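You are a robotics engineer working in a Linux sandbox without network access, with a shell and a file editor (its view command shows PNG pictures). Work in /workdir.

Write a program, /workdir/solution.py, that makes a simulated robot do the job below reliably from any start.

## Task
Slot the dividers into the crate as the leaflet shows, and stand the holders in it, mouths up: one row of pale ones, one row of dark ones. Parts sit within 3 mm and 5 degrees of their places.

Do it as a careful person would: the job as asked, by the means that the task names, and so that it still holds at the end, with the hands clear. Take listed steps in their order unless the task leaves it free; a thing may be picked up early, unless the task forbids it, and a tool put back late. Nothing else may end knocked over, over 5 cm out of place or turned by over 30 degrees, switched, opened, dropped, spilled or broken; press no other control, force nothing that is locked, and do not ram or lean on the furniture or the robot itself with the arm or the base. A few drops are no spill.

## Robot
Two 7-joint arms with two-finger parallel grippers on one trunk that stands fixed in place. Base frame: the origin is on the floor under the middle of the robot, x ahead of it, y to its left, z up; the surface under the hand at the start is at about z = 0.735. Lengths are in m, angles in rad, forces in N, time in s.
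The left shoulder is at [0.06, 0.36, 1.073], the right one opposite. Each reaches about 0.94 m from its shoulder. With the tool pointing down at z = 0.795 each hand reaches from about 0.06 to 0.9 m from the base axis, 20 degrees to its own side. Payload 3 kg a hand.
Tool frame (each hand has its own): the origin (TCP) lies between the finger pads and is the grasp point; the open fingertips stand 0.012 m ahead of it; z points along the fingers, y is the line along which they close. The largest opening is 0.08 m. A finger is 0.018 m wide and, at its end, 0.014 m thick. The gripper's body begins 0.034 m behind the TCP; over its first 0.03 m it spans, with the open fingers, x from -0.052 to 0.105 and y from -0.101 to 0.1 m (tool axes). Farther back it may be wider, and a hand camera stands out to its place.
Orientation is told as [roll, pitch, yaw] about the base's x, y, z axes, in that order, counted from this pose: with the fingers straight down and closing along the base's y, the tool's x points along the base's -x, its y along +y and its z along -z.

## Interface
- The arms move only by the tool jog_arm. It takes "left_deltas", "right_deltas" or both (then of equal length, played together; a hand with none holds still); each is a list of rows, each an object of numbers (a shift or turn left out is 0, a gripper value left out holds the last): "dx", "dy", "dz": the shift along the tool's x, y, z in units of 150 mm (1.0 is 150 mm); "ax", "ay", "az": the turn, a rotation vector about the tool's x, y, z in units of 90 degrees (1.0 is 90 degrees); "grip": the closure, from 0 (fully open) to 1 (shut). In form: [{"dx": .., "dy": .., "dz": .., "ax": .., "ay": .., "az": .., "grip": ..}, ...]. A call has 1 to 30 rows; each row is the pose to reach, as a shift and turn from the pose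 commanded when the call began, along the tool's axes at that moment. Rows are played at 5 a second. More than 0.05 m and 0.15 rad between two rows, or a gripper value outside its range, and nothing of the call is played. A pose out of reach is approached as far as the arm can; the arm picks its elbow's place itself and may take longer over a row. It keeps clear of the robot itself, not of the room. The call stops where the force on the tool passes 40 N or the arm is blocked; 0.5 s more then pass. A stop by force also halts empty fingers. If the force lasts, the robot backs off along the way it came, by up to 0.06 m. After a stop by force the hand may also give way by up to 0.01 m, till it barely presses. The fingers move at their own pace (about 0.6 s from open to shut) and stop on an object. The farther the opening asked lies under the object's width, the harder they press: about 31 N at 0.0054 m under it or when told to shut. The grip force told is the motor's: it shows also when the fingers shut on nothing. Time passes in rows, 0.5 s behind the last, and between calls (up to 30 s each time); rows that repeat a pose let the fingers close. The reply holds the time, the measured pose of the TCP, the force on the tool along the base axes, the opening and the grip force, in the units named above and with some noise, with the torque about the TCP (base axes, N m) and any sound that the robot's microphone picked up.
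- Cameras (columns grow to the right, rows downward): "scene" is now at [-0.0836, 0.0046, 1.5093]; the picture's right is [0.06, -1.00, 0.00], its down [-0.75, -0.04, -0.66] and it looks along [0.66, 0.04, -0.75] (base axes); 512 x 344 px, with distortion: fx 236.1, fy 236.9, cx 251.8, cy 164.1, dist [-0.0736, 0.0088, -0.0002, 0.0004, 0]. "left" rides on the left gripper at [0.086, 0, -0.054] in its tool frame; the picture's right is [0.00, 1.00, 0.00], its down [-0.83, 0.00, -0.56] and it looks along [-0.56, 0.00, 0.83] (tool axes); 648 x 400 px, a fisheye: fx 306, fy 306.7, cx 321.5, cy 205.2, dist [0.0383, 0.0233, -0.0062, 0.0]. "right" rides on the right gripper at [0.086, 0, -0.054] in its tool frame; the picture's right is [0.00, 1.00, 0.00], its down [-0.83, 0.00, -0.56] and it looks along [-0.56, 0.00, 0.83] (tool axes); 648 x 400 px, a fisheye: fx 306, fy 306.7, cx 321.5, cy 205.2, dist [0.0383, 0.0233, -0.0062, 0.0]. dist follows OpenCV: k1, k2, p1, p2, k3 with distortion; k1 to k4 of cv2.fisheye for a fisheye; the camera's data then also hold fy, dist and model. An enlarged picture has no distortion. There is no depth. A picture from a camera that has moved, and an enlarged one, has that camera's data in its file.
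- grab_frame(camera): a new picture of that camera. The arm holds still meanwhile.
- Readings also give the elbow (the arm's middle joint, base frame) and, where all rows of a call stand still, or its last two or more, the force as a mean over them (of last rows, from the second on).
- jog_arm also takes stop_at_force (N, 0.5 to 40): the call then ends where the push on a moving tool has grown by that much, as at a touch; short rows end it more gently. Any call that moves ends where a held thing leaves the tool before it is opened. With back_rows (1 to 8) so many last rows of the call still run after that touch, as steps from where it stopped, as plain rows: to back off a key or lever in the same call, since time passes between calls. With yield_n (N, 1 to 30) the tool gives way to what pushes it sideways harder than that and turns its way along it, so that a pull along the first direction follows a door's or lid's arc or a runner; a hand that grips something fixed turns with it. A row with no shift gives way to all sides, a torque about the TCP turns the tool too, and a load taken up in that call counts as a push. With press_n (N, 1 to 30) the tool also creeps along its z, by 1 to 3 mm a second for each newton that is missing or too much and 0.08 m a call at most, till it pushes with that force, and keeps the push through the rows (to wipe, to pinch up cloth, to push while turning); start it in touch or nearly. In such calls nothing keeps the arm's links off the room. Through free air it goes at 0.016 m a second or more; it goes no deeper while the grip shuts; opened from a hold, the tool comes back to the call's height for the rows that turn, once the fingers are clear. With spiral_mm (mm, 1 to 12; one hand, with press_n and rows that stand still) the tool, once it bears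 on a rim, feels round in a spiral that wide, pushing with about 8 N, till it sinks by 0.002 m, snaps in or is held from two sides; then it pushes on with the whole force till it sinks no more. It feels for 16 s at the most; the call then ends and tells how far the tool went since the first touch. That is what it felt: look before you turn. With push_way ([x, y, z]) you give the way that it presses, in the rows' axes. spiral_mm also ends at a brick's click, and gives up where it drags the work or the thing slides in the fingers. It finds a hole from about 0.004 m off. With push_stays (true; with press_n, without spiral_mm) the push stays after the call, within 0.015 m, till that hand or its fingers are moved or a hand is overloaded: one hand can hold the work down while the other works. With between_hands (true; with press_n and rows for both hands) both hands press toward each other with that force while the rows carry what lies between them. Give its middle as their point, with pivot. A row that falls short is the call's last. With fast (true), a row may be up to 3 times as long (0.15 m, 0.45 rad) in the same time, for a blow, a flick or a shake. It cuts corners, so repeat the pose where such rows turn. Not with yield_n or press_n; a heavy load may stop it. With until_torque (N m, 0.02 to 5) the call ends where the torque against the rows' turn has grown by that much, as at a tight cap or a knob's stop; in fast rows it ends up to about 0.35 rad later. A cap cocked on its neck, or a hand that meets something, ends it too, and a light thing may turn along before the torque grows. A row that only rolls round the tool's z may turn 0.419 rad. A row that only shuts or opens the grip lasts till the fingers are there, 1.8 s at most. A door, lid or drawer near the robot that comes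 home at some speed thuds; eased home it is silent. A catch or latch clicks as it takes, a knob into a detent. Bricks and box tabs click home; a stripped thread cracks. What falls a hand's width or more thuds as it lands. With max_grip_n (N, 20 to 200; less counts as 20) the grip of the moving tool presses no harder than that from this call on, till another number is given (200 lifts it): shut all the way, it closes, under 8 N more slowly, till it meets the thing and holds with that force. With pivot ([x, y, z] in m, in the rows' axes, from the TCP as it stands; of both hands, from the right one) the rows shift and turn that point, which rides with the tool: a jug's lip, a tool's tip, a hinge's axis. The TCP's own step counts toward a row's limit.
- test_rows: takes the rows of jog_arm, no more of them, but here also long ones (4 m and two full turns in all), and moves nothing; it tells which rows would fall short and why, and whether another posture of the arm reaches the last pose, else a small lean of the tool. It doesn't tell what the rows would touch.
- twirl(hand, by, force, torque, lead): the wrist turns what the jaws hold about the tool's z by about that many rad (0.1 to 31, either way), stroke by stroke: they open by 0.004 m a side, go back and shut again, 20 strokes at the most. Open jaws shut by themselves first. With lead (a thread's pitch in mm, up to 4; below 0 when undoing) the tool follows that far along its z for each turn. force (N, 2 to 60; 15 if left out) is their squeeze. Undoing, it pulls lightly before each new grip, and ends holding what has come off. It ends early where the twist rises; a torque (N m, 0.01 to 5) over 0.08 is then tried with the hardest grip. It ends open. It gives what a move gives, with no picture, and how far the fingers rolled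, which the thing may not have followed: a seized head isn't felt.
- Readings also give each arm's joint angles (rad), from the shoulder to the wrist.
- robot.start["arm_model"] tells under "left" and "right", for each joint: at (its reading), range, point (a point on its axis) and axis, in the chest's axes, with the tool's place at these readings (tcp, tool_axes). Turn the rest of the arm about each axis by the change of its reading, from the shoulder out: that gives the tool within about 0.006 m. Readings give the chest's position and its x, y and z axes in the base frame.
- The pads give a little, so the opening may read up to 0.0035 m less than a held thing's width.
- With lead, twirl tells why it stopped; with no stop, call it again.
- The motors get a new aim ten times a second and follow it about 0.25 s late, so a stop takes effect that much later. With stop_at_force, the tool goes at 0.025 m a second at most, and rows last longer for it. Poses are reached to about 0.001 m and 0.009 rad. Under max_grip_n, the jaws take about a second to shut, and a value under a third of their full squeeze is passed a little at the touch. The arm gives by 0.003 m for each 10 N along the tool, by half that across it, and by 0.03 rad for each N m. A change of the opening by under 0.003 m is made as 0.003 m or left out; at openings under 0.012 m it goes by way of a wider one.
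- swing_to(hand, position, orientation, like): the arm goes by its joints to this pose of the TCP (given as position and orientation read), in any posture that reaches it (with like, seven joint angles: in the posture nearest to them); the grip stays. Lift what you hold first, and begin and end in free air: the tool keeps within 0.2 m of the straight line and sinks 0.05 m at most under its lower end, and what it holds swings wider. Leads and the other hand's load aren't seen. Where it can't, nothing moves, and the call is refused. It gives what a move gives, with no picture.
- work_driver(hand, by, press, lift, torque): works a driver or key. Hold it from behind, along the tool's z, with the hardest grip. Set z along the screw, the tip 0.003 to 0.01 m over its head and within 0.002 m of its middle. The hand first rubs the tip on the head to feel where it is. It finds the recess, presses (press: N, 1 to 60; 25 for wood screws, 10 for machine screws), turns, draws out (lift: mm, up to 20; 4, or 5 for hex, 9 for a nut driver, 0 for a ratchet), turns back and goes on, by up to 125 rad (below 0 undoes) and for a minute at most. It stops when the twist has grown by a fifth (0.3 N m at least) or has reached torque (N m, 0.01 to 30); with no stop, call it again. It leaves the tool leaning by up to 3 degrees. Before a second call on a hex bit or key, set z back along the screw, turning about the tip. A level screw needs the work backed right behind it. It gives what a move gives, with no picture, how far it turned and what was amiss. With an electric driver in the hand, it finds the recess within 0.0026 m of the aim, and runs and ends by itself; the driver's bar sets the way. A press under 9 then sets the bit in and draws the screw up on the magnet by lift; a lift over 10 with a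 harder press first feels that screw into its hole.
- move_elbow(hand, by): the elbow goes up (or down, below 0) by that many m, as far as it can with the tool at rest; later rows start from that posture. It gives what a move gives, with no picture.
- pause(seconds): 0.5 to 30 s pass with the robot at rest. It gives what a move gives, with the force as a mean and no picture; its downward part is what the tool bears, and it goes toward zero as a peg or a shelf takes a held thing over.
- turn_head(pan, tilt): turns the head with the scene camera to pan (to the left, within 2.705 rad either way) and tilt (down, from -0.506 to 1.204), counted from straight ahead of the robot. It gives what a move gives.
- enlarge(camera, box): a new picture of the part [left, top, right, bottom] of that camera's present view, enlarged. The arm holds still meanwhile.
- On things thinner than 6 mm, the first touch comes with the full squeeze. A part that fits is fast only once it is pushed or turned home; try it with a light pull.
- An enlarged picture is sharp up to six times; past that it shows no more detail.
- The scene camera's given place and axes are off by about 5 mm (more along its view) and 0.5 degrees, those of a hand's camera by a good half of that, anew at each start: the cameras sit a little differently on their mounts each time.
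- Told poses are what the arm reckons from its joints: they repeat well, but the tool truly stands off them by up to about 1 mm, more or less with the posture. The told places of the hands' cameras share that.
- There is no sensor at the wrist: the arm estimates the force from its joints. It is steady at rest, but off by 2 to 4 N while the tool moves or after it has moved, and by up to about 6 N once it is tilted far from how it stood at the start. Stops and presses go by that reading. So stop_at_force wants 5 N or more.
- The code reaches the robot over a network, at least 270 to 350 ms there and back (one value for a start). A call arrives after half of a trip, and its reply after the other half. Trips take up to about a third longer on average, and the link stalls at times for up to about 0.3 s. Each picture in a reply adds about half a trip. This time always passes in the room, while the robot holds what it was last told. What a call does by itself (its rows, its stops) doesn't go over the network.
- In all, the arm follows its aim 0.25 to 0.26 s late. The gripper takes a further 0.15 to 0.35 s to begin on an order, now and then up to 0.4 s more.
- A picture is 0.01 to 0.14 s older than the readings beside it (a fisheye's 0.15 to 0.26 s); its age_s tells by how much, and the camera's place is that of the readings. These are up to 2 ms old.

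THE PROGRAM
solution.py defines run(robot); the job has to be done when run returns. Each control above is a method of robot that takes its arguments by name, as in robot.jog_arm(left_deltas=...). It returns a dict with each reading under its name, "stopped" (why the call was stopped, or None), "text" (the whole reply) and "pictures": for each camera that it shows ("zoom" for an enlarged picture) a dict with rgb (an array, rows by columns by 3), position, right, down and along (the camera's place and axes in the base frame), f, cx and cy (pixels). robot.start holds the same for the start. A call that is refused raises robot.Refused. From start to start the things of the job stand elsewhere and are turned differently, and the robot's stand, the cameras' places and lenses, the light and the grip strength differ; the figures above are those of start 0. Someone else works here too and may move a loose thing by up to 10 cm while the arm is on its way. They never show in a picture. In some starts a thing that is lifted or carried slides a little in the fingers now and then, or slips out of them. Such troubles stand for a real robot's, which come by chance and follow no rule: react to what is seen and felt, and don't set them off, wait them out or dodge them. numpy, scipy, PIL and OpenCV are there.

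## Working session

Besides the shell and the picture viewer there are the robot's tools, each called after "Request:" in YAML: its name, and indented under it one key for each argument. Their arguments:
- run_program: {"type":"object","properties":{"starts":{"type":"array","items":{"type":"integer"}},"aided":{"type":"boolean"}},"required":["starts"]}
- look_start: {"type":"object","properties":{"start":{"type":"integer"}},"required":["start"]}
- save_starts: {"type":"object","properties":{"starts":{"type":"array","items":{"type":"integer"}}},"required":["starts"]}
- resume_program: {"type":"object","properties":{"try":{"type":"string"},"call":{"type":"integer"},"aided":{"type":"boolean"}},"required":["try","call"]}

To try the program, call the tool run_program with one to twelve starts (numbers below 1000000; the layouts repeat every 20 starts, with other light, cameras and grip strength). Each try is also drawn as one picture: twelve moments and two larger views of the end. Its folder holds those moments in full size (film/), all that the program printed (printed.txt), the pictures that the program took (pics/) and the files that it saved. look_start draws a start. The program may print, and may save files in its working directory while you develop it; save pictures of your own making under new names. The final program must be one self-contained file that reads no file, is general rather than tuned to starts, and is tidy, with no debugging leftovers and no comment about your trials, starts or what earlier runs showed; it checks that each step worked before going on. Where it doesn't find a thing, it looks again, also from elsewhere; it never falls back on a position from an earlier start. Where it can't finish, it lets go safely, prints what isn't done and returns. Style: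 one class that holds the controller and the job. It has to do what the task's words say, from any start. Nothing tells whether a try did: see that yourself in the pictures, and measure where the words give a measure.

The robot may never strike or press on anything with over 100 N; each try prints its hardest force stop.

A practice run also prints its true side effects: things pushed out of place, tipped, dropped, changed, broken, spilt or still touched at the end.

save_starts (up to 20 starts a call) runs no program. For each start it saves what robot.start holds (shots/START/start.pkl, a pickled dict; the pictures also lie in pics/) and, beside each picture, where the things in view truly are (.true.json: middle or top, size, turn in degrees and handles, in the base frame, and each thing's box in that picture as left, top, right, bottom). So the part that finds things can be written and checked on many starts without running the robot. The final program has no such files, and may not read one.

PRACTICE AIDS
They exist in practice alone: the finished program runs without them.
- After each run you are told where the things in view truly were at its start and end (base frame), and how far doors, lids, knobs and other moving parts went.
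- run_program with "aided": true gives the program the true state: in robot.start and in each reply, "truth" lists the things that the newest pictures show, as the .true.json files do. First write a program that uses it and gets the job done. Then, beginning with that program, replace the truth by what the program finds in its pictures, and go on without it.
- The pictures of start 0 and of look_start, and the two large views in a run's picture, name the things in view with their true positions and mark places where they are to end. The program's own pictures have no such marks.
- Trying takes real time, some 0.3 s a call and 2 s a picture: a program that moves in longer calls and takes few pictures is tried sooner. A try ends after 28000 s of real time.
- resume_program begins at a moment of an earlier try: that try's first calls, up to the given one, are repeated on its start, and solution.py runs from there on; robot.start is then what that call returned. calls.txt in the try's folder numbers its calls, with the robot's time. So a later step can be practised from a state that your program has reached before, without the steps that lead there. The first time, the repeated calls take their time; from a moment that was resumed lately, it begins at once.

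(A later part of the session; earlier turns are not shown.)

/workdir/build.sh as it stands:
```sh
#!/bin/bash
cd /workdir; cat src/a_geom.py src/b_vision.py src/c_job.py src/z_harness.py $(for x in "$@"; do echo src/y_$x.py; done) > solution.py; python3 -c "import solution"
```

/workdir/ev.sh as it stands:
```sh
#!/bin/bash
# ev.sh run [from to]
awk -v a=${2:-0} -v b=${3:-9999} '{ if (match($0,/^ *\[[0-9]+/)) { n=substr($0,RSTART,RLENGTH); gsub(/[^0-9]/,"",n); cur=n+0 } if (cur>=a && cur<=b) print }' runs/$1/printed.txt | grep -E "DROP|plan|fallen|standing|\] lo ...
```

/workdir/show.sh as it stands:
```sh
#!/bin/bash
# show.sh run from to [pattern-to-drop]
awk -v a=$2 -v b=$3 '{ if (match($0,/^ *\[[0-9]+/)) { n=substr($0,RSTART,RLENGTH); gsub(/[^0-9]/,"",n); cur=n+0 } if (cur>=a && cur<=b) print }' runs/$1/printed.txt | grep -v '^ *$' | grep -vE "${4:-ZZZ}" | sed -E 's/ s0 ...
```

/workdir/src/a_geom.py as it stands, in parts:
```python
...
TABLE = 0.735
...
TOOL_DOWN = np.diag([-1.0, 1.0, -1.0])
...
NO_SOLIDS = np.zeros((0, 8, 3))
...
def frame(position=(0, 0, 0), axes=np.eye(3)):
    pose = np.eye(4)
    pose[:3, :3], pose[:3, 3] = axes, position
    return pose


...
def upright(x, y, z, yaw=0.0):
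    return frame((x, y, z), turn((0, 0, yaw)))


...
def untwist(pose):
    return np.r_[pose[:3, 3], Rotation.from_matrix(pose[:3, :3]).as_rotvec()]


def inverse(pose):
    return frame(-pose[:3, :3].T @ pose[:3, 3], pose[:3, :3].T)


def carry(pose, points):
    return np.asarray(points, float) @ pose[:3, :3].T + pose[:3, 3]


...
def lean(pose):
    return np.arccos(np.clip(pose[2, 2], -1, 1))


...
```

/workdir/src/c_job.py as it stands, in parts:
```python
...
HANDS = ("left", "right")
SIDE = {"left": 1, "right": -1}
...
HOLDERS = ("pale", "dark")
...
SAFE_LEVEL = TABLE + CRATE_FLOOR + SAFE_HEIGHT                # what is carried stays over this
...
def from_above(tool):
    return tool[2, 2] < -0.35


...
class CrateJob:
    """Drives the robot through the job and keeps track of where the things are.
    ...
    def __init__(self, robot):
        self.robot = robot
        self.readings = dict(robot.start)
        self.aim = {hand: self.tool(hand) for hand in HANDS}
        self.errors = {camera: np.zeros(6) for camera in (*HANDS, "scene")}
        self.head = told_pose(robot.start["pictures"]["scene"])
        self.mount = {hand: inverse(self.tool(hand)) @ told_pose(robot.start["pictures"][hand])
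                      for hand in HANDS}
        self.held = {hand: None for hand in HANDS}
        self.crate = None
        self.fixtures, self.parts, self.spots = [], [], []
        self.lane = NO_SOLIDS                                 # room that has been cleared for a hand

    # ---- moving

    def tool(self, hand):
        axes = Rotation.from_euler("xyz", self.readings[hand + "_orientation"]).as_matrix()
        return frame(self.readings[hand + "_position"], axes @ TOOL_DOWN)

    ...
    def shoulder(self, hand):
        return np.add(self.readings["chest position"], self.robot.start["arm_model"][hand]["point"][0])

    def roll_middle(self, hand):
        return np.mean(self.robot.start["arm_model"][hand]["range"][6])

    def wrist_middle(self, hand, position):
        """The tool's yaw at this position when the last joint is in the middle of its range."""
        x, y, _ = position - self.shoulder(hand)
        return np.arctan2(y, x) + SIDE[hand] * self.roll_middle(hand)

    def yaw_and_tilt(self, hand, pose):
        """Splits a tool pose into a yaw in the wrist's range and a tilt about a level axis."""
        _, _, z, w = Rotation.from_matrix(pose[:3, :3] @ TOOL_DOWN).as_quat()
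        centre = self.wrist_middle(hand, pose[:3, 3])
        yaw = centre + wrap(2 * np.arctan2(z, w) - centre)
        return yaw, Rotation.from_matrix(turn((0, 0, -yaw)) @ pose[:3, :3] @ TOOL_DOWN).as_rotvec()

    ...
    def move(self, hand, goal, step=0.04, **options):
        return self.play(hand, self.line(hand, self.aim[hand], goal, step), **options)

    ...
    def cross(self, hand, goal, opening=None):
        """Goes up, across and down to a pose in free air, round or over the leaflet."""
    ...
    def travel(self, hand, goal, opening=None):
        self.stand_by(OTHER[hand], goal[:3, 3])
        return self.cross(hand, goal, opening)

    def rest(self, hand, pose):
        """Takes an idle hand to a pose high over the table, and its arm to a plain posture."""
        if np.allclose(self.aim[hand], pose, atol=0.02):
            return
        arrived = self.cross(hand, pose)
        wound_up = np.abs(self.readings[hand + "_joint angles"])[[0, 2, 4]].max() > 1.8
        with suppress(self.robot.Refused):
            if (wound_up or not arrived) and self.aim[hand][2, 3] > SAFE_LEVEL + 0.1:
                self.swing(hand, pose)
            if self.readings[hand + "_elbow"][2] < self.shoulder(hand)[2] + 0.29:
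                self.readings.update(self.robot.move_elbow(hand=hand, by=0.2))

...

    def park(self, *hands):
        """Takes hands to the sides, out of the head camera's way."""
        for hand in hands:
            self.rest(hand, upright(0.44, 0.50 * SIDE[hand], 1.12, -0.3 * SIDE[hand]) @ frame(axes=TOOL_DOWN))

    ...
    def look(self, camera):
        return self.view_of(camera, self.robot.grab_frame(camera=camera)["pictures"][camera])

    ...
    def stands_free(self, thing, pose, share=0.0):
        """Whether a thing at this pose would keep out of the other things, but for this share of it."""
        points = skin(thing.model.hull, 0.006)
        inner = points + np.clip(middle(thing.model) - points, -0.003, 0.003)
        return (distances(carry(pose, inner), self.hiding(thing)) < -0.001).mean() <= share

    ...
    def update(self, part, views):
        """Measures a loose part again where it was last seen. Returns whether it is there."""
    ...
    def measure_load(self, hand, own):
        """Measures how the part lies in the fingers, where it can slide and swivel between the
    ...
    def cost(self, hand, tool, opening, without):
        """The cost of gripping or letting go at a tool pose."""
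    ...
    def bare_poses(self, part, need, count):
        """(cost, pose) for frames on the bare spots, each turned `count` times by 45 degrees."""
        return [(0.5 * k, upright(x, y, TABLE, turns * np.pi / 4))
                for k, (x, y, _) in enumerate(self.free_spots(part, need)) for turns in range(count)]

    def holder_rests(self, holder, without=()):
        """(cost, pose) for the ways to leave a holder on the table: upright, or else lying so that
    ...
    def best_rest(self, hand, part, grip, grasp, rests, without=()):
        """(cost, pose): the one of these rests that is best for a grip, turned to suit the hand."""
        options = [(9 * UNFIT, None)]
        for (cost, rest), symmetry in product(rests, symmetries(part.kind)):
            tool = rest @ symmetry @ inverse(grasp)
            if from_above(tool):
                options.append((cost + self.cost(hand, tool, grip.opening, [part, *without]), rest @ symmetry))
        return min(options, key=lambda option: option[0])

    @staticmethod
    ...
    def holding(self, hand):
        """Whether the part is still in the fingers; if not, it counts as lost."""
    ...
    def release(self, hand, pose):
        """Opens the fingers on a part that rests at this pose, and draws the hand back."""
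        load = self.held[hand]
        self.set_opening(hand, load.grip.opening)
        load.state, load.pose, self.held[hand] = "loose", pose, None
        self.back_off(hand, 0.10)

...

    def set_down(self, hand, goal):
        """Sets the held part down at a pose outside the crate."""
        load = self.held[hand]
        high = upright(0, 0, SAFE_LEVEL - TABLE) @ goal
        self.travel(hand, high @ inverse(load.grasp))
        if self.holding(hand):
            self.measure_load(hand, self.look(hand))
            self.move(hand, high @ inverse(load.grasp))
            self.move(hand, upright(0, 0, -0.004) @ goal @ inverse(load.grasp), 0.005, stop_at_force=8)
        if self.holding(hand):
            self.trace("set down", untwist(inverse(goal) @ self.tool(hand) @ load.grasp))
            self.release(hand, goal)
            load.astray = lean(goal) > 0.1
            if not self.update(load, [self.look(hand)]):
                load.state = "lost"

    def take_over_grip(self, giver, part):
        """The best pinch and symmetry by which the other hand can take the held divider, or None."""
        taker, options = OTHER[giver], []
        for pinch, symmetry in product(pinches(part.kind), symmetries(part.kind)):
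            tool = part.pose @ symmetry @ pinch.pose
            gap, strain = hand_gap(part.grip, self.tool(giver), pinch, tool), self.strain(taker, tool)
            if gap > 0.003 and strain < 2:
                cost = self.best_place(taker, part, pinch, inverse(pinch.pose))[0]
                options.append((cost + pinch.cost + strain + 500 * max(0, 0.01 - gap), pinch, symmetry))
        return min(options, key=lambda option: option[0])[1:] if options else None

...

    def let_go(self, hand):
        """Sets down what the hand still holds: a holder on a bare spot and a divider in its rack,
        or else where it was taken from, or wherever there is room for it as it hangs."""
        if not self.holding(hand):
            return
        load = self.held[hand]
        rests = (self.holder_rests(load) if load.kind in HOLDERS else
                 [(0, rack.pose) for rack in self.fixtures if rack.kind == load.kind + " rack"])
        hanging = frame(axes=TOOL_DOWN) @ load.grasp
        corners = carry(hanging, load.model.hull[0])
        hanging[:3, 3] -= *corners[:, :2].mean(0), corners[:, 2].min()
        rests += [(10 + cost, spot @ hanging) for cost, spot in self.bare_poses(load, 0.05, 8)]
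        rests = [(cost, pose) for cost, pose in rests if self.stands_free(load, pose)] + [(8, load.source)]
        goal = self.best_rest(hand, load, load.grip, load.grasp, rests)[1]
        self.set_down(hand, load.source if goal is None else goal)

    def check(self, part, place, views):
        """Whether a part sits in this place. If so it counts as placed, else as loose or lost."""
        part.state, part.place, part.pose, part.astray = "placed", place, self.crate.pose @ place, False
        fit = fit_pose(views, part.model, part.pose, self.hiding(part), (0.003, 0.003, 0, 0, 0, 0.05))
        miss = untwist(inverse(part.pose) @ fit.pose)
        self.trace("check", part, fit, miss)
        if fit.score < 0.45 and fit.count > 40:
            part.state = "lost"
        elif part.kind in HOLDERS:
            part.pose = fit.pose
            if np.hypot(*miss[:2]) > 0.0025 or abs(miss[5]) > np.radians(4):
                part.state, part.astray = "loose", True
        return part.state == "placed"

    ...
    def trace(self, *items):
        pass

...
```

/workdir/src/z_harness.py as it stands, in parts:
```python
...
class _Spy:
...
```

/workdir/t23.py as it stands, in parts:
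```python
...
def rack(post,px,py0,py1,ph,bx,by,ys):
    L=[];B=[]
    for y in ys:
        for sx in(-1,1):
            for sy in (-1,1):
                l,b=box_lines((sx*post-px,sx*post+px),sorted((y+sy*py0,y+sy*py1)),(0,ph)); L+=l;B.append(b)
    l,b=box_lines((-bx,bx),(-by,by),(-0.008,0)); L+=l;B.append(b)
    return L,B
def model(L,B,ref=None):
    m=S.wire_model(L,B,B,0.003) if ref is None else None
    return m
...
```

```bash
cd /workdir && cp src/c_job.py tmp/c_job_before_rest.py && python3 - <<'EOF'
p = "src/c_job.py"; s = open(p).read()
a = s.index("    def rest(self, hand, pose):"); b = s.index("    def park(self, *hands):")
s = s[:a] + '''    def wound_up(self, hand, joints):
        return np.abs(self.readings[hand + "_joint angles"])[joints].max() > 1.8

    def rest(self, hand, pose):
        """Takes an idle hand to a pose high over the table, and its arm to a plain posture."""
        if np.allclose(self.aim[hand], pose, atol=0.02):
            return
        if self.wound_up(hand, [4]) or not self.cross(hand, pose) or self.wound_up(hand, [0, 2, 4]):
            climb = SAFE_LEVEL + 0.15 - self.aim[hand][2, 3]
            high = upright(0, 0, climb) @ self.aim[hand]
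            if climb > 0 and not self.move(hand, high):
                self.swing(hand, high, self.readings[hand + "_joint angles"])
            roll = SIDE[hand] * (self.yaw_and_tilt(hand, pose)[0] - self.wrist_middle(hand, pose[:3, 3]))
            if self.aim[hand][2, 3] > SAFE_LEVEL + 0.05:
                self.swing(hand, pose, [*self.robot.start[hand + "_joint angles"][:6], self.roll_middle(hand) + roll])
        if self.readings[hand + "_elbow"][2] < self.shoulder(hand)[2] + 0.29:
            with suppress(self.robot.Refused):
                self.readings.update(self.robot.move_elbow(hand=hand, by=0.2))

    def swing(self, hand, pose, like):
        """Goes to a pose in free air by the joints, into a posture like the given one, if it can."""
        angles = Rotation.from_matrix(pose[:3, :3] @ TOOL_DOWN).as_euler("xyz")
        with suppress(self.robot.Refused):
            self.readings.update(self.robot.swing_to(hand=hand, position=pose[:3, 3].tolist(),
                                                     orientation=angles.tolist(), like=np.array(like).tolist()))
            self.aim[hand] = pose if np.allclose(self.tool(hand), pose, atol=0.02) else self.tool(hand)

''' + s[b:]

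a = s.index("    def set_down(self, hand, goal):"); b = s.index("    def take_over_grip(self")
s = s[:a] + '''    def set_down(self, hand, goal, anyway=False):
        """Sets the held part down at a pose outside the crate. If it doesn't get down there, it is
        lifted again and the spot is shunned, unless it has to be let go anyway."""
        load = self.held[hand]
        high = upright(0, 0, SAFE_LEVEL - TABLE) @ goal
        self.travel(hand, high @ inverse(load.grasp))
        if self.holding(hand):
            self.measure_load(hand, self.look(hand))
            self.move(hand, high @ inverse(load.grasp))
            self.move(hand, upright(0, 0, -0.004) @ goal @ inverse(load.grasp), 0.005, stop_at_force=8)
        if not self.holding(hand):
            return
        self.trace("set down", untwist(inverse(goal) @ self.tool(hand) @ load.grasp))
        if (self.tool(hand) @ load.grasp - goal)[2, 3] > 0.01 and not anyway:
            self.blocked.append(goal[:2, 3])
            self.move(hand, high @ inverse(load.grasp), 0.02)
            return
        self.release(hand, goal)
        load.astray = lean(goal) > 0.1
        if not self.update(load, [self.look(hand)]):
            load.state = "lost"

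''' + s[b:]

a = s.index("    def let_go(self, hand):"); b = s.index("    def check(self, part, place, views):")
s = s[:a] + '''    def refuge(self, hand):
        """Where a held part can be left: a holder on a bare spot and a divider in its rack, or
        else where it was taken from, or wherever there is room for it as it hangs."""
        load = self.held[hand]
        rests = (self.holder_rests(load) if load.kind in HOLDERS else
                 [(0, rack.pose) for rack in self.fixtures if rack.kind == load.kind + " rack"])
        hanging = frame(axes=TOOL_DOWN) @ load.grasp
        corners = carry(hanging, load.model.hull[0])
        hanging[:3, 3] -= *corners[:, :2].mean(0), corners[:, 2].min()
        rests += [(10 + cost, spot @ hanging) for cost, spot in self.bare_poses(load, 0.05, 8)]
        rests = [(cost, pose) for cost, pose in rests if self.stands_free(load, pose)] + [(8, load.source)]
        goal = self.best_rest(hand, load, load.grip, load.grasp, rests)[1]
        return load.source if goal is None else goal

    def let_go(self, hand):
        """Sets down what the hand still holds."""
        for anyway in (False, False, True):
            if self.holding(hand):
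                self.set_down(hand, self.refuge(hand), anyway)

''' + s[b:]

s = s.replace('''            tool = rest @ symmetry @ inverse(grasp)
            if from_above(tool):
                options.append((cost + self.cost(hand, tool, grip.opening, [part, *without]), rest @ symmetry))
''', '''            tool = rest @ symmetry @ inverse(grasp)
            cost += 12 * sum(np.linalg.norm(rest[:2, 3] - spot) < 0.07 for spot in self.blocked)
            if from_above(tool):
                options.append((cost + self.cost(hand, tool, grip.opening, [part, *without]), rest @ symmetry))
''')
s = s.replace('''        self.lane = NO_SOLIDS                                 # room that has been cleared for a hand
''', '''        self.lane = NO_SOLIDS                                 # room that has been cleared for a hand
        self.blocked = []                                     # spots where a part couldn't be set down
''')
open(p, "w").write(s)
EOF
cat > src/y_unstick.py <<'EOF'

# dev: from a resumed moment, takes both hands to their parking poses
def run(robot):
    spy = _Spy(robot)
    st, _ = _pickle.load(open("/workdir/runs/025_start55/log.pkl", "rb"))
    now = dict(robot.start)
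    spy.start = st
    job = CrateJob(spy)
    job.readings.update(now); job.aim = {h: job.tool(h) for h in HANDS}
    def show(): print(np.round(job.readings["left_position"], 3), np.round(job.readings["left_joint angles"], 2))
    _sw, _mv = job.swing, job.move
    def sw(*a): _sw(*a); print("swing"); show()
    def mv(*a, **k):
        r = _mv(*a, **k); print("move", r); show(); return r
    job.swing, job.move = sw, mv
    show(); job.park("left"); show()
EOF
./build.sh unstick && sed -n 326,340p runs/025_start55/calls.txt | cut -c1-120
```

```text
326 699.0 s jog_arm
327 700.8 s jog_arm
328 703.2 s jog_arm
329 703.5 s grab_frame
330 704.1 s test_rows
331 704.4 s test_rows
332 709.7 s jog_arm
333 710.1 s test_rows
334 710.4 s test_rows
335 710.7 s test_rows
336 711.0 s test_rows
337 712.0 s jog_arm
338 712.4 s test_rows
339 713.4 s jog_arm
340 717.6 s jog_arm
```

Request:
resume_program:
  try: "025_start55"
  call: 329

```text
start 55: the program ran to its end; ended at 711 s after 3 calls; force stops 0; side effects: none; picture: runs/026_start55/film.png
truly, at the start (base frame, m): carrying crate middle [0.508, 0.088, 0.77], turned 81.0 degrees; long divider middle [0.335, 0.1, 0.772], turned -90.0 degrees; short divider middle [0.54, -0.15, 0.772], turned 0.0 degrees; short divider middle [0.54, -0.205, 0.772], turned 0.0 degrees; short divider middle [0.54, -0.26, 0.772], turned 0.0 degrees; bare holder middle [0.342, 0.341, 0.794], turned -15.0 degrees; bare holder middle [0.477, 0.493, 0.794], turned -118.0 degrees; bare holder middle [0.732, 0.314, 0.794], turned 9.0 degrees; bare holder middle [0.357, -0.28, 0.794], turned 25.0 degrees; stained holder middle [0.368, 0.504, 0.794], turned -22.0 degrees; stained holder middle [0.568, 0.361, 0.794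], turned -178.0 degrees; stained holder middle [0.639, 0.56, 0.794], turned -158.0 degrees; stained holder middle [0.335, -0.174, 0.794], turned 18.0 degrees; leaflet middle [0.784, -0.008, 0.868], turned -104.0 degrees; work gloves middle [0.852, 0.548, 0.748], turned -78.0 degrees
truly, at the end (base frame, m): carrying crate middle [0.508, 0.088, 0.77], turned 81.0 degrees; long divider middle [0.507, 0.088, 0.772], turned -99.0 degrees; short divider middle [0.495, 0.013, 0.772], turned 171.0 degrees; short divider middle [0.507, 0.088, 0.772], turned 171.0 degrees; short divider middle [0.52, 0.163, 0.772], turned -9.0 degrees; bare holder middle [0.564, 0.193, 0.802], turned -10.0 degrees; bare holder middle [0.414, 0.358, 0.794], turned 45.0 degrees; bare holder middle [0.732, 0.314, 0.794], turned 9.0 degrees; bare holder middle [0.526, -0.031, 0.802], turned 81.0 degrees; stained holder middle [0.368, 0.504, 0.794], turned -22.0 degrees; stained holder middle [0.568, 0.361, 0.794], turned -178.0 degrees; stained holder middle [0.639, 0.56, 0.794], turned -158.0 degrees; stained holder middle [0.327, -0.166, 0.794], turned 28.0 degrees
[0.348 0.293 0.894] [-1.15 -0.65  2.25  2.73  2.27 -0.49 -0.36]
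   [1] TEXT ['left hand out of reach, approached as far as the arm can: row 6 (row 6: joint 5, 6 at its end (1 is at the shoulder); short by 0.019 m and 0.0 rad)']
move False
[0.349 0.294 1.002] [-0.68 -0.78  1.46  2.65  2.85 -0.57 -1.37]
swing
[0.349 0.294 1.002] [-0.68 -0.78  1.46  2.65  2.85 -0.57 -1.37]
swing
[0.44 0.5  1.12] [-0.35 -0.47  0.    2.42  0.    1.2  -0.65]
[0.44 0.5  1.12] [-0.35 -0.47  0.    2.42  0.    1.2  -0.65]
```

Request:
resume_program:
  try: "025_start55"
  call: 337

```text
start 55: the program ran to its end; ended at 720 s after 3 calls; force stops 0; side effects: none; picture: runs/027_start55/film.png
truly, at the start (base frame, m): carrying crate middle [0.508, 0.088, 0.77], turned 81.0 degrees; long divider middle [0.335, 0.1, 0.772], turned -90.0 degrees; short divider middle [0.54, -0.15, 0.772], turned 0.0 degrees; short divider middle [0.54, -0.205, 0.772], turned 0.0 degrees; short divider middle [0.54, -0.26, 0.772], turned 0.0 degrees; bare holder middle [0.342, 0.341, 0.794], turned -15.0 degrees; bare holder middle [0.477, 0.493, 0.794], turned -118.0 degrees; bare holder middle [0.732, 0.314, 0.794], turned 9.0 degrees; bare holder middle [0.357, -0.28, 0.794], turned 25.0 degrees; stained holder middle [0.368, 0.504, 0.794], turned -22.0 degrees; stained holder middle [0.568, 0.361, 0.794], turned -178.0 degrees; stained holder middle [0.639, 0.56, 0.794], turned -158.0 degrees; stained holder middle [0.335, -0.174, 0.794], turned 18.0 degrees; leaflet middle [0.784, -0.008, 0.868], turned -104.0 degrees; work gloves middle [0.852, 0.548, 0.748], turned -78.0 degrees
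truly, at the end (base frame, m): carrying crate middle [0.508, 0.088, 0.77], turned 81.0 degrees; long divider middle [0.507, 0.088, 0.772], turned -99.0 degrees; short divider middle [0.495, 0.013, 0.772], turned 171.0 degrees; short divider middle [0.507, 0.088, 0.772], turned 171.0 degrees; short divider middle [0.52, 0.163, 0.772], turned -9.0 degrees; bare holder middle [0.564, 0.193, 0.802], turned -10.0 degrees; bare holder middle [0.414, 0.358, 0.794], turned 45.0 degrees; bare holder middle [0.732, 0.314, 0.794], turned 9.0 degrees; bare holder middle [0.526, -0.031, 0.802], turned 81.0 degrees; stained holder middle [0.368, 0.504, 0.794], turned -22.0 degrees; stained holder middle [0.568, 0.361, 0.794], turned -178.0 degrees; stained holder middle [0.639, 0.56, 0.794], turned -158.0 degrees; stained holder middle [0.327, -0.166, 0.794], turned 28.0 degrees
[0.418 0.367 0.943] [ 1.55 -0.25 -1.52  2.4   2.86 -0.57 -3.31]
   [1] TEXT ['left hand out of reach, approached as far as the arm can: row 1 (row 1: joint 5, 6 at its end (1 is at the shoulder); short by 0.005 m and 0.0 rad)']
move False
[0.417 0.367 0.945] [ 1.52 -0.25 -1.49  2.4   2.87 -0.57 -3.31]
swing
[0.418 0.367 1.031] [-0.76 -0.82  0.7   2.8   0.78  1.   -1.02]
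swing
[0.44 0.5  1.12] [-0.35 -0.48  0.    2.42  0.    1.19 -0.66]
[0.44 0.5  1.12] [-0.35 -0.48  0.    2.42  0.    1.19 -0.66]
```

```bash
cd /workdir && python3 - <<'EOF'
p = "src/c_job.py"; s = open(p).read()
a = s.index("    def wound_up(self, hand, joints):"); b = s.index("    def swing(self, hand, pose, like):")
s = s[:a] + '''    def wound_up(self, hand, joints):
        return np.abs(self.readings[hand + "_joint angles"])[joints].max() > 1.8

    def climb(self, hand):
        """Gets a hand high enough for a swing, by the joints if it is stuck. Returns success."""
        high, level = self.aim[hand].copy(), SAFE_LEVEL + 0.1
        high[2, 3] = level + 0.05
        if self.aim[hand][2, 3] < level:
            self.move(hand, high)
        if self.aim[hand][2, 3] < level:
            self.swing(hand, high, self.readings[hand + "_joint angles"])
        return self.aim[hand][2, 3] > level - 0.05

    def rest(self, hand, pose):
        """Takes an idle hand to a pose high over the table, and its arm to a plain posture."""
        if np.allclose(self.aim[hand], pose, atol=0.02):
            return
        arrived = not self.wound_up(hand, [4]) and self.cross(hand, pose)
        if (not arrived or self.wound_up(hand, [0, 2, 4])) and self.climb(hand):
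            roll = SIDE[hand] * (self.yaw_and_tilt(hand, pose)[0] - self.wrist_middle(hand, pose[:3, 3]))
            self.swing(hand, pose, [*self.robot.start[hand + "_joint angles"][:6], self.roll_middle(hand) + roll])
        if self.readings[hand + "_elbow"][2] < self.shoulder(hand)[2] + 0.29:
            with suppress(self.robot.Refused):
                self.readings.update(self.robot.move_elbow(hand=hand, by=0.2))

''' + s[b:]
open(p, "w").write(s)
EOF
cat > src/y_recheck.py <<'EOF'

# dev: rejects placed holders once at the last inspection, and sets one holder down on another
_inspect, _put = CrateJob.inspect, CrateJob.put
def _inspect_drill(job, kinds):
    ok = _inspect(job, kinds)
    if ok and kinds == HOLDERS and not hasattr(job, "drilled"):
        job.drilled = True
        rng = np.random.default_rng(int(abs(job.robot.start["left_position"][0]) * 1e4))
        hs = [p for p in job.parts if p.kind in HOLDERS]
        a, b = rng.permutation(8)[:2]
        hs[a].state, hs[a].astray = "loose", True
        hs[b].state = "lost"
        job.trace("DROP drill", hs[a], hs[b])
        return False
    return ok
def _put_drill(job, hand):
    load = job.held[hand]
    if load.kind == "pale" and not hasattr(job, "drilled2"):
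        job.drilled2 = True
        others = [p for p in job.parts if p.kind in HOLDERS and p.state == "loose"]
        other = min(others, key=lambda p: np.linalg.norm(p.pose[:3, 3] - load.source[:3, 3]))
        goal = load.source.copy(); goal[:2, 3] = job.crate.pose[:2, 3]
        job.trace("DROP blocked drill")
        return job.set_down(hand, goal)
    return _put(job, hand)
CrateJob.inspect, CrateJob.put = _inspect_drill, _put_drill
EOF
./build.sh snap recheck; grep -n "^[A-Z_, ]* = " src/a_geom.py | head -30
```

```text
15:TABLE = 0.735
16:CRATE_X, CRATE_Y, CRATE_H = 0.161, 0.085, 0.070      # half length, half width, height
17:CRATE_WALL, CRATE_FLOOR = 0.012, 0.008
18:PITCH, SLOT = 0.076, 0.007                           # spacing of the cells, width of a groove
19:LONG, SHORT, BOARD_T, BOARD_H = 0.305, 0.153, 0.006, 0.058
20:RACK_FLOOR = 0.008
21:MOUTH, FOOT, HOLDER_H = 0.0347, 0.0289, 0.1175       # a holder's half widths and its height
22:HOLDER_WALL, RIM_SAG = 0.005, 0.0056
23:TAPER = (MOUTH - FOOT) / HOLDER_H
24:LEAFLET_X, LEAFLET_Y, LEAFLET_H = 0.21, 0.096, 0.265
25:MAX_OPENING, FINGERTIP = 0.08, 0.012
26:GRAZE = 0.004                                        # floors are taken as so much lower: fingertips may touch them
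27:TOOL_DOWN = np.diag([-1.0, 1.0, -1.0])
28:UP = np.array([0.0, 0.0, 1.0])
29:NO_SOLIDS = np.zeros((0, 8, 3))
301:MODELS = {"crate": crate_model(), "leaflet": leaflet_model(),
305:PADS = {side: pad_model(side) for side in (-1, 1)}
306:TABLE_TOP = block((0.1, 1.3), (-1, 1), (TABLE - 0.2, TABLE - GRAZE))
```

Request:
run_program:
  starts: [1,14]
  aided: true

```text
start 1: the program ran to its end; ended at 1918 s after 808 calls; force stops 1, the hardest at 40 N; side effects: cr bare on the floor; picture: runs/028_start1/film.png
truly, at the start (base frame, m): carrying crate middle [0.534, 0.105, 0.77], turned -78.0 degrees; long divider middle [0.385, 0.1, 0.772], turned -90.0 degrees; short divider middle [0.59, -0.15, 0.772], turned 0.0 degrees; short divider middle [0.59, -0.205, 0.772], turned 0.0 degrees; short divider middle [0.59, -0.26, 0.772], turned 0.0 degrees; bare holder middle [0.382, 0.415, 0.794], turned -55.0 degrees; bare holder middle [0.591, 0.5, 0.794], turned -144.0 degrees; bare holder middle [0.684, 0.37, 0.794], turned -87.0 degrees; bare holder middle [0.643, -0.358, 0.794], turned 32.0 degrees; stained holder middle [0.387, 0.573, 0.794], turned 71.0 degrees; stained holder middle [0.558, 0.39, 0.794], turned -71.0 degrees; stained holder middle [0.714, 0.473, 0.794], turned 28.0 degrees; stained holder middle [0.385, -0.22, 0.794], turned -137.0 degrees; leaflet middle [0.857, 0.082, 0.868], turned -106.0 degrees
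truly, at the end (base frame, m): carrying crate middle [0.534, 0.105, 0.77], turned -78.0 degrees; long divider middle [0.535, 0.105, 0.772], turned -78.0 degrees; short divider middle [0.55, 0.031, 0.772], turned 12.0 degrees; short divider middle [0.535, 0.106, 0.772], turned 12.0 degrees; short divider middle [0.519, 0.18, 0.772], turned 12.0 degrees; bare holder middle [0.55, 0.226, 0.802], turned -169.0 degrees; bare holder middle [0.564, 0.152, 0.802], turned -168.0 degrees; bare holder middle [0.684, 0.37, 0.794], turned -87.0 degrees; bare holder middle [-0.568, 0.597, 0.032], turned 8.0 degrees; stained holder middle [0.387, 0.573, 0.794], turned 71.0 degrees; stained holder middle [0.558, 0.39, 0.794], turned -71.0 degrees; stained holder middle [0.714, 0.473, 0.794], turned 28.0 degrees; stained holder middle [0.385, -0.22, 0.794], turned -137.0 degrees

start 14: the program ran to its end; ended at 1037 s after 525 calls; force stops 0; side effects: none; picture: runs/028_start14/film.png
truly, at the start (base frame, m): carrying crate middle [0.571, 0.11, 0.77], turned -102.0 degrees; long divider middle [0.385, 0.1, 0.772], turned -90.0 degrees; short divider middle [0.59, -0.15, 0.772], turned 0.0 degrees; short divider middle [0.59, -0.205, 0.772], turned 0.0 degrees; short divider middle [0.59, -0.26, 0.772], turned 0.0 degrees; bare holder middle [0.364, 0.329, 0.794], turned 12.0 degrees; bare holder middle [0.731, 0.493, 0.794], turned -34.0 degrees; bare holder middle [0.605, 0.457, 0.794], turned -20.0 degrees; bare holder middle [0.634, -0.359, 0.794], turned -11.0 degrees; stained holder middle [0.416, 0.445, 0.794], turned -156.0 degrees; stained holder middle [0.522, 0.355, 0.794], turned -86.0 degrees; stained holder middle [0.365, 0.569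, 0.794], turned -91.0 degrees; stained holder middle [0.434, -0.161, 0.794], turned 9.0 degrees; leaflet middle [0.865, 0.004, 0.868], turned -80.0 degrees
truly, at the end (base frame, m): carrying crate middle [0.572, 0.11, 0.77], turned -102.0 degrees; long divider middle [0.571, 0.11, 0.772], turned -102.0 degrees; short divider middle [0.555, 0.036, 0.772], turned -12.0 degrees; short divider middle [0.587, 0.185, 0.772], turned 168.0 degrees; short divider middle [0.571, 0.111, 0.772], turned -12.0 degrees; bare holder middle [0.585, -0.01, 0.802], turned -102.0 degrees; bare holder middle [0.616, 0.14, 0.802], turned -103.0 degrees; bare holder middle [0.633, 0.214, 0.802], turned -103.0 degrees; bare holder middle [0.6, 0.065, 0.802], turned -12.0 degrees; stained holder middle [0.542, 0.157, 0.802], turned 168.0 degrees; stained holder middle [0.558, 0.229, 0.802], turned -12.0 degrees; stained holder middle [0.527, 0.081, 0.802], turned 168.0 degrees; stained holder middle [0.51, 0.006, 0.802], turned -12.0 degrees
```

```bash
cd /workdir; W=200 ./ev.sh 028_start1 0 520 | head -60; echo; W=200 ./ev.sh 028_start14 | head -40; tail -3 runs/028_start1/printed.txt | cut -c1-100; grep -h "^real" runs/028_start*/printed.txt
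```

```text
   [80] TEXT ['stop 9 (right hand): the held thing left the tool']
[80] lost short(0.590,-0.150,0.832 y-0.2 l0.1 t1) 0.0000
[91] standing short(0.589,-0.151,0.772 y-0.2 l0 t0)
[189] DROP blocked drill
[195] set down m[-0.5,-0.5,65.9,-1,-3.1,-2]
[203] set down m[-1.5,0.2,1.4,-2.5,6.3,3.4]
   [263] TEXT ['heard: thud','stop 14 (right hand): the held thing left the tool']
[264] lost pale(0.621,-0.153,0.940 y-107.4 l0.4 t94) 0.0000
[285] fallen pale(0.598,-0.121,0.785 y-163.5 l94.1 t94) fit[s0.81 n584]
[287] plan pale(0.598,-0.121,0.785 y-163.5 l94.1 t94) right 10.1 grip[[7,0,88] z[-1,0,-0] w66 sk0]
[301] set down m[17.7,-0.5,0.9,-5.6,-2.4,-0.3]
[310] set down m[0.8,0.3,1.6,6.6,-1.7,-3.8]
[315] plan pale(0.599,-0.119,0.785 y-174 l93.5 t94) left 11.8 grip[[23,0,60] z[-1,0,-0] w64 sk0]
[331] set down m[0.3,-0.9,-0.1,7.4,-3,1.5]
[346] plan pale(0.383,0.359,0.767 y1.2 l86.9 t87) left 9.4 grip[[7,0,60] z[-1,0,-0] w64 sk0]
[360] set down m[0.3,0.5,0.3,0,5.3,-1.8]
[383] fallen pale(0.381,0.368,0.766 y-91.7 l87.2 t87) fit[s0.71 n933]
[395] plan pale(0.381,0.368,0.766 y-91.7 l87.2 t87) left 9.4 grip[[7,0,60] z[-1,0,-0] w64 sk0]
[409] set down m[1.2,-0.4,-0.1,-1.3,-2.8,5.6]
[424] plan pale(0.383,0.361,0.767 y1 l87 t87) left 9.4 grip[[7,0,60] z[-1,0,-0] w64 sk0]
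[438] set down m[1.1,0.5,-0.5,-5.2,-2.7,1]
[453] plan pale(0.382,0.361,0.767 y2.3 l87.2 t87) left 9.4 grip[[7,0,60] z[-1,0,-0] w64 sk0]
[467] set down m[0.5,0.2,0.3,8.8,3.6,-5.5]
[490] fallen pale(0.382,0.353,0.766 y-177.8 l87.1 t87) fit[s0.70 n930]
[502] plan pale(0.382,0.353,0.766 y-177.8 l87.1 t87) left 9.5 grip[[7,0,88] z[-1,0,-0] w66 sk0]
   [516] TEXT ['stop 3 (left hand): force at 40 N 
[516] set down m[1,-0.4,1.6,-6.2,-0.5,-1.2]

   [115] TEXT ['left hand oor: row 2 (row 2: the arm would meet the other arm; short by 0.017 m and 0 rad)']
   [116] TEXT ['left hand oor: row 2 (row 2: the arm would meet the other arm; short by 0.004 m and 0 rad)']
   [117] TEXT ['left hand oor: row 1 (row 1: the arm would meet the other arm; short by 0.007 m and 0 rad)']
   [118] TEXT ['left hand oor: row 2 (row 2: the arm would meet the other arm; short by 0.008 m and 0 rad)']
   [119] TEXT ['left hand oor: row 1 (row 1: the arm would meet the other arm; short by 0.007 m and 0 rad)']
   [120] TEXT ['left hand oor: row 2 (row 2: the arm would meet the other arm; short by 0.008 m and 0 rad)']
   [121] TEXT ['left hand oor: row 1 (row 1: the arm would meet the other arm; short by 0.007 m and 0 rad)']
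   [122] TEXT ['left hand oor: row 2 (row 2: the arm would meet the other arm; short by 0.008 m and 0 rad)']
[131] set down m[-0.1,0.1,0.9,3.9,2,0.1]
[223] DROP blocked drill
[229] set down m[0.4,-0.2,65.7,1.3,0.5,-3]
[238] set down m[0.2,1.2,1.2,1.3,-0.4,5.6]
[471] DROP drill dark(0.559,0.230,0.802 y-102.2 l0 t0) pale(0.634,0.214,0.802 y-102.6 l0 s0.68 err 0.5,0,0 0.4d t0)
[491] fallen pale(0.633,0.214,0.803 y-12.6 l0.1 t0) fit[s0.91 n541]
[493] plan dark(0.558,0.229,0.803 y-101.7 l0.3 t0) left 1.1 grip[[0,-31,100] z[0,0.05,-1] w5 sk0]
Done: the dividers and both rows of holders are in the crate.
real 1605 cpu 143 calls 525
DEV CAP
real 3026 cpu 674 calls 808
                                                                                                    
real 3026 cpu 674 calls 808
real 1605 cpu 143 calls 525
```

View /workdir/runs/028_start1/film.png

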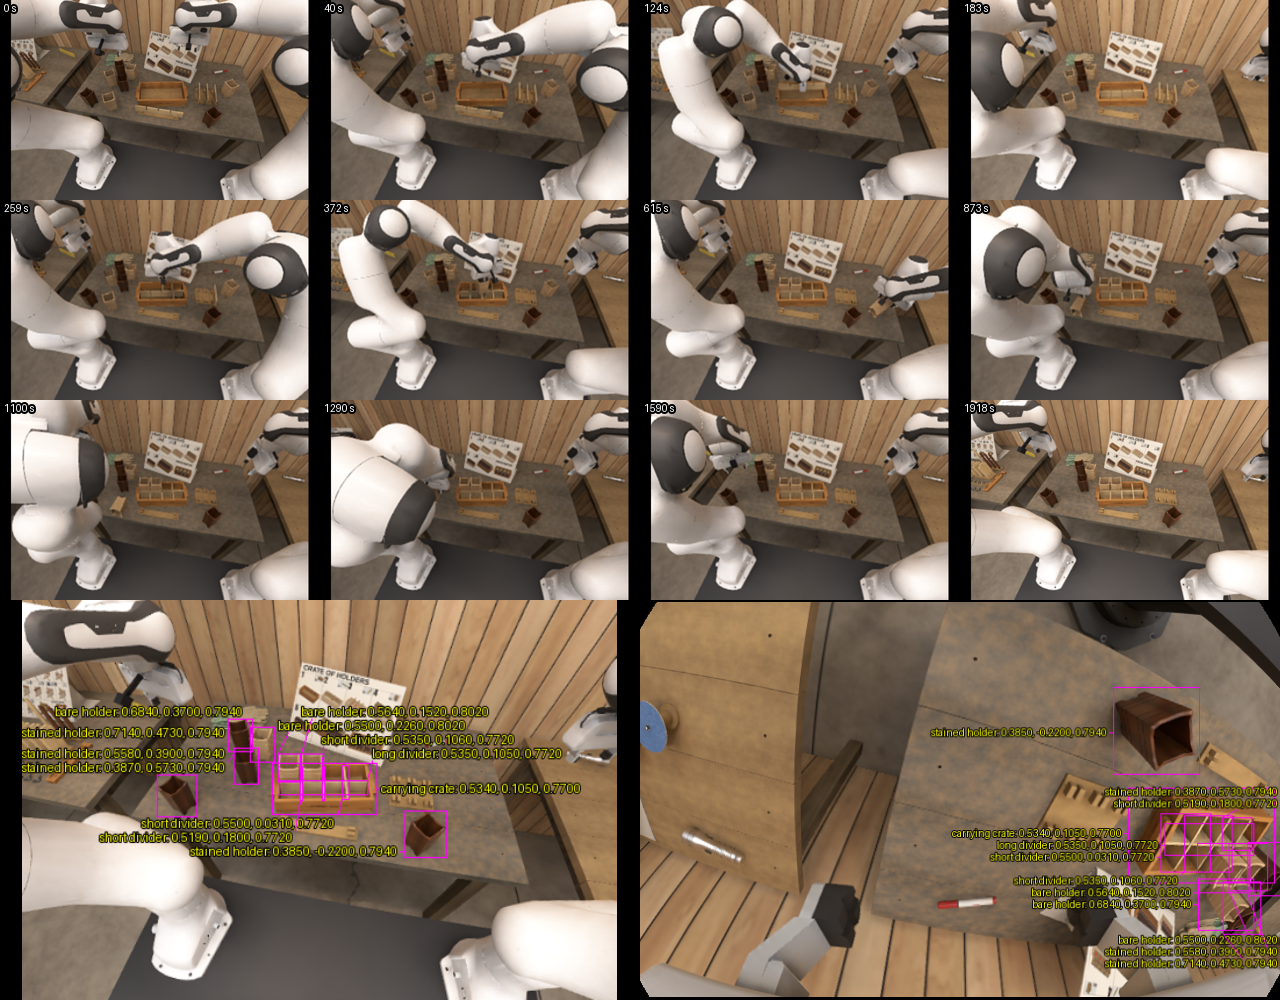

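```bash
cd /workdir && W=220 ./show.sh 028_start1 285 365 "fits|crate|update (dark|pale.*l0.0)" | head -70; ls runs/028_start1/*.pkl
```

```text
[285] fallen pale(0.598,-0.121,0.785 y-163.5 l94.1 err -0.2,0.4,-0.1 11.5d t94) fit[s0.81 n584]
[287] plan pale(0.598,-0.121,0.785 y-163.5 l94.1 err -0.2,0.4,-0.1 11.5d t94) right 10.16 grip[[7.0,0.0,88.0] z[-1.0,0.0,-0.0] w66 sk0.0]
[290] update pale(0.598,-0.121,0.785 y-163.5 l94.1 err -0.2,0.4,-0.1 11.5d t94) 0.70 m[-1.2,-0.3,0.2,-6.1,-1.0,-26.3]
[292] descended 0.0006
[293] gripped pale(0.599,-0.120,0.785 y-163.4 l93.7 err 0.9,0.8,0.3 11.6d t94) 0.06 0.0665
[299] load pale( err -2.5,-4.3,27.3 -15.2d t72) 0.30 m[0.0,0.0,0.0,0.0,0.0,0.0]
[301] set down m[17.7,-0.5,0.9,-5.6,-2.4,-0.3]
[307] load pale( err 0.8,0.2,3.0 -5.6d t90) 0.58 m[7.7,-0.0,16.5,-0.9,-19.5,5.6]
[310] set down m[0.8,0.3,1.6,6.6,-1.7,-3.8]
[313] update pale(0.599,-0.120,0.785 y-173.5 l93.7 err 0.9,-0.2,0.3 1.5d t94) 0.85 m[-0.2,-0.9,1.2,-14.0,-2.4,8.0]
[315] plan pale(0.599,-0.119,0.785 y-174.0 l93.5 err 0.7,1.0,-0.1 1.0d t94) left 11.8551 grip[[23.0,0.0,60.0] z[-1.0,0.0,-0.0] w64 sk0.0]
[318] update pale(0.599,-0.119,0.785 y-174.0 l93.5 err 0.7,1.0,-0.1 1.0d t94) 0.56 m[1.1,-0.9,-1.3,-0.5,-3.6,-2.1]
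[320] descended 0.0023
[321] gripped pale(0.598,-0.120,0.785 y-174.5 l93.7 err -2.1,-1.5,0.4 0.5d t94) 0.06 0.0637
   [324] TEXT ['right hand out of reach,approached as far as the arm can: row 1']
[328] load pale( err 1.3,0.2,-0.1 -5.1d t87) 0.67 m[-0.3,0.1,-0.7,6.2,-5.6,-0.4]
[331] set down m[0.3,-0.9,-0.1,7.4,-3.0,1.5]
[334] update pale(0.383,0.360,0.767 y-0.0 l87.2 err 1.0,1.5,-0.2 -0.0d t87) 0.78 m[-0.4,-0.8,0.3,4.0,4.9,1.2]
   [336] TEXT ['right hand would fall short: row 4,5,6,7,8,9,10,11,12 (row 4: the arm would meet the other arm; short by 0.181 m and 0.489 rad; another posture of the arm reaches the last pose)']
   [337] TEXT ['right hand would fall short: row 4,5,6,7,8,9,10,11,12 (row 4: the arm would meet the other arm; short by 0.19 m and 0.506 rad; another posture of the arm reaches the last pose)']
   [338] TEXT ['right hand would fall short: row 4,5,6,7,8 (row 4: the arm would meet the other arm; short by 0.143 m and 0.367 rad; another posture of the arm reaches the last pose)']
   [339] TEXT ['right hand would fall short: row 3,4,5,6,7,8,9,10,11 (row 3: the arm would meet the other arm; short by 0.027 m and 0.07 rad; another posture of the arm reaches the last pose)']
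   [340] TEXT ['right hand would fall short: row 3,4,5,6,8,9,10,11,12 (row 3: the arm would meet the other arm; short by 0.096 m and 0.192 rad; another posture of the arm reaches the last pose)']
   [341] TEXT ['right hand would fall short: row 4,5,6,7,8,9,10,11 (row 4: the arm would meet the other arm; short by 0.083 m and 0.209 rad; another posture of the arm reaches the last pose)']
   [342] TEXT ['right hand would fall short: row 3,4,5,6,7,8,9,10,11,12 (row 3: the arm would meet the other arm; short by 0.031 m and 0.087 rad; another posture of the arm reaches the last pose)']
   [343] TEXT ['right hand would fall short: row 3,7,8,9,10,11,12 (row 3: the arm would meet the other arm; short by 0.05 m and 0.105 rad; another posture of the arm reaches the last pose)']
   [344] TEXT ['right hand would fall short: row 3 (row 3: the arm would meet the other arm; short by 0.05 m and 0.122 rad; another posture of the arm reaches the last pose)']
   [345] TEXT ['right hand would fall short: row 3,4,5,6,9,10,11 (row 3: the arm would meet the other arm; short by 0.13 m and 0.262 rad; another posture of the arm reaches the last pose)']
[346] plan pale(0.383,0.359,0.767 y1.2 l86.9 err 0.8,0.4,-0.3 1.2d t87) left 9.4848 grip[[7.0,0.0,60.0] z[-1.0,0.0,-0.0] w64 sk0.0]
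[349] update pale(0.383,0.359,0.767 y1.2 l86.9 err 0.8,0.4,-0.3 1.2d t87) 0.74 m[-0.3,0.3,-0.3,3.5,-1.2,-7.3]
[351] descended 0.0006
[352] gripped pale(0.383,0.360,0.766 y-6.6 l87.0 err 1.1,-1.5,-0.7 -6.6d t87) 0.06 0.0637
[357] load pale( err 1.6,0.6,0.1 -6.9d t87) 0.67 m[0.6,0.2,-0.8,-5.3,-1.3,9.0]
[360] set down m[0.3,0.5,0.3,0.0,5.3,-1.8]
[363] update pale(0.383,0.360,0.767 y-0.0 l87.2 err 2.0,-7.5,-0.2 2.0d t87) 0.39 m[-1.2,-0.6,1.9,-48.0,19.1,-19.1]
runs/028_start1/cases.pkl
runs/028_start1/log.pkl
runs/028_start1/snap_265.pkl
runs/028_start1/snap_285.pkl
runs/028_start1/snap_313.pkl
runs/028_start1/snap_334.pkl
runs/028_start1/snap_363.pkl
runs/028_start1/snap_383.pkl
runs/028_start1/snap_412.pkl
runs/028_start1/snap_441.pkl
runs/028_start1/snap_470.pkl
runs/028_start1/snap_490.pkl
runs/028_start1/snap_519.pkl
runs/028_start1/snap_548.pkl
runs/028_start1/snap_568.pkl
runs/028_start1/snap_597.pkl
runs/028_start1/snap_626.pkl
runs/028_start1/snap_655.pkl
runs/028_start1/snap_675.pkl
runs/028_start1/snap_704.pkl
runs/028_start1/snap_725.pkl
runs/028_start1/snap_81.pkl
```

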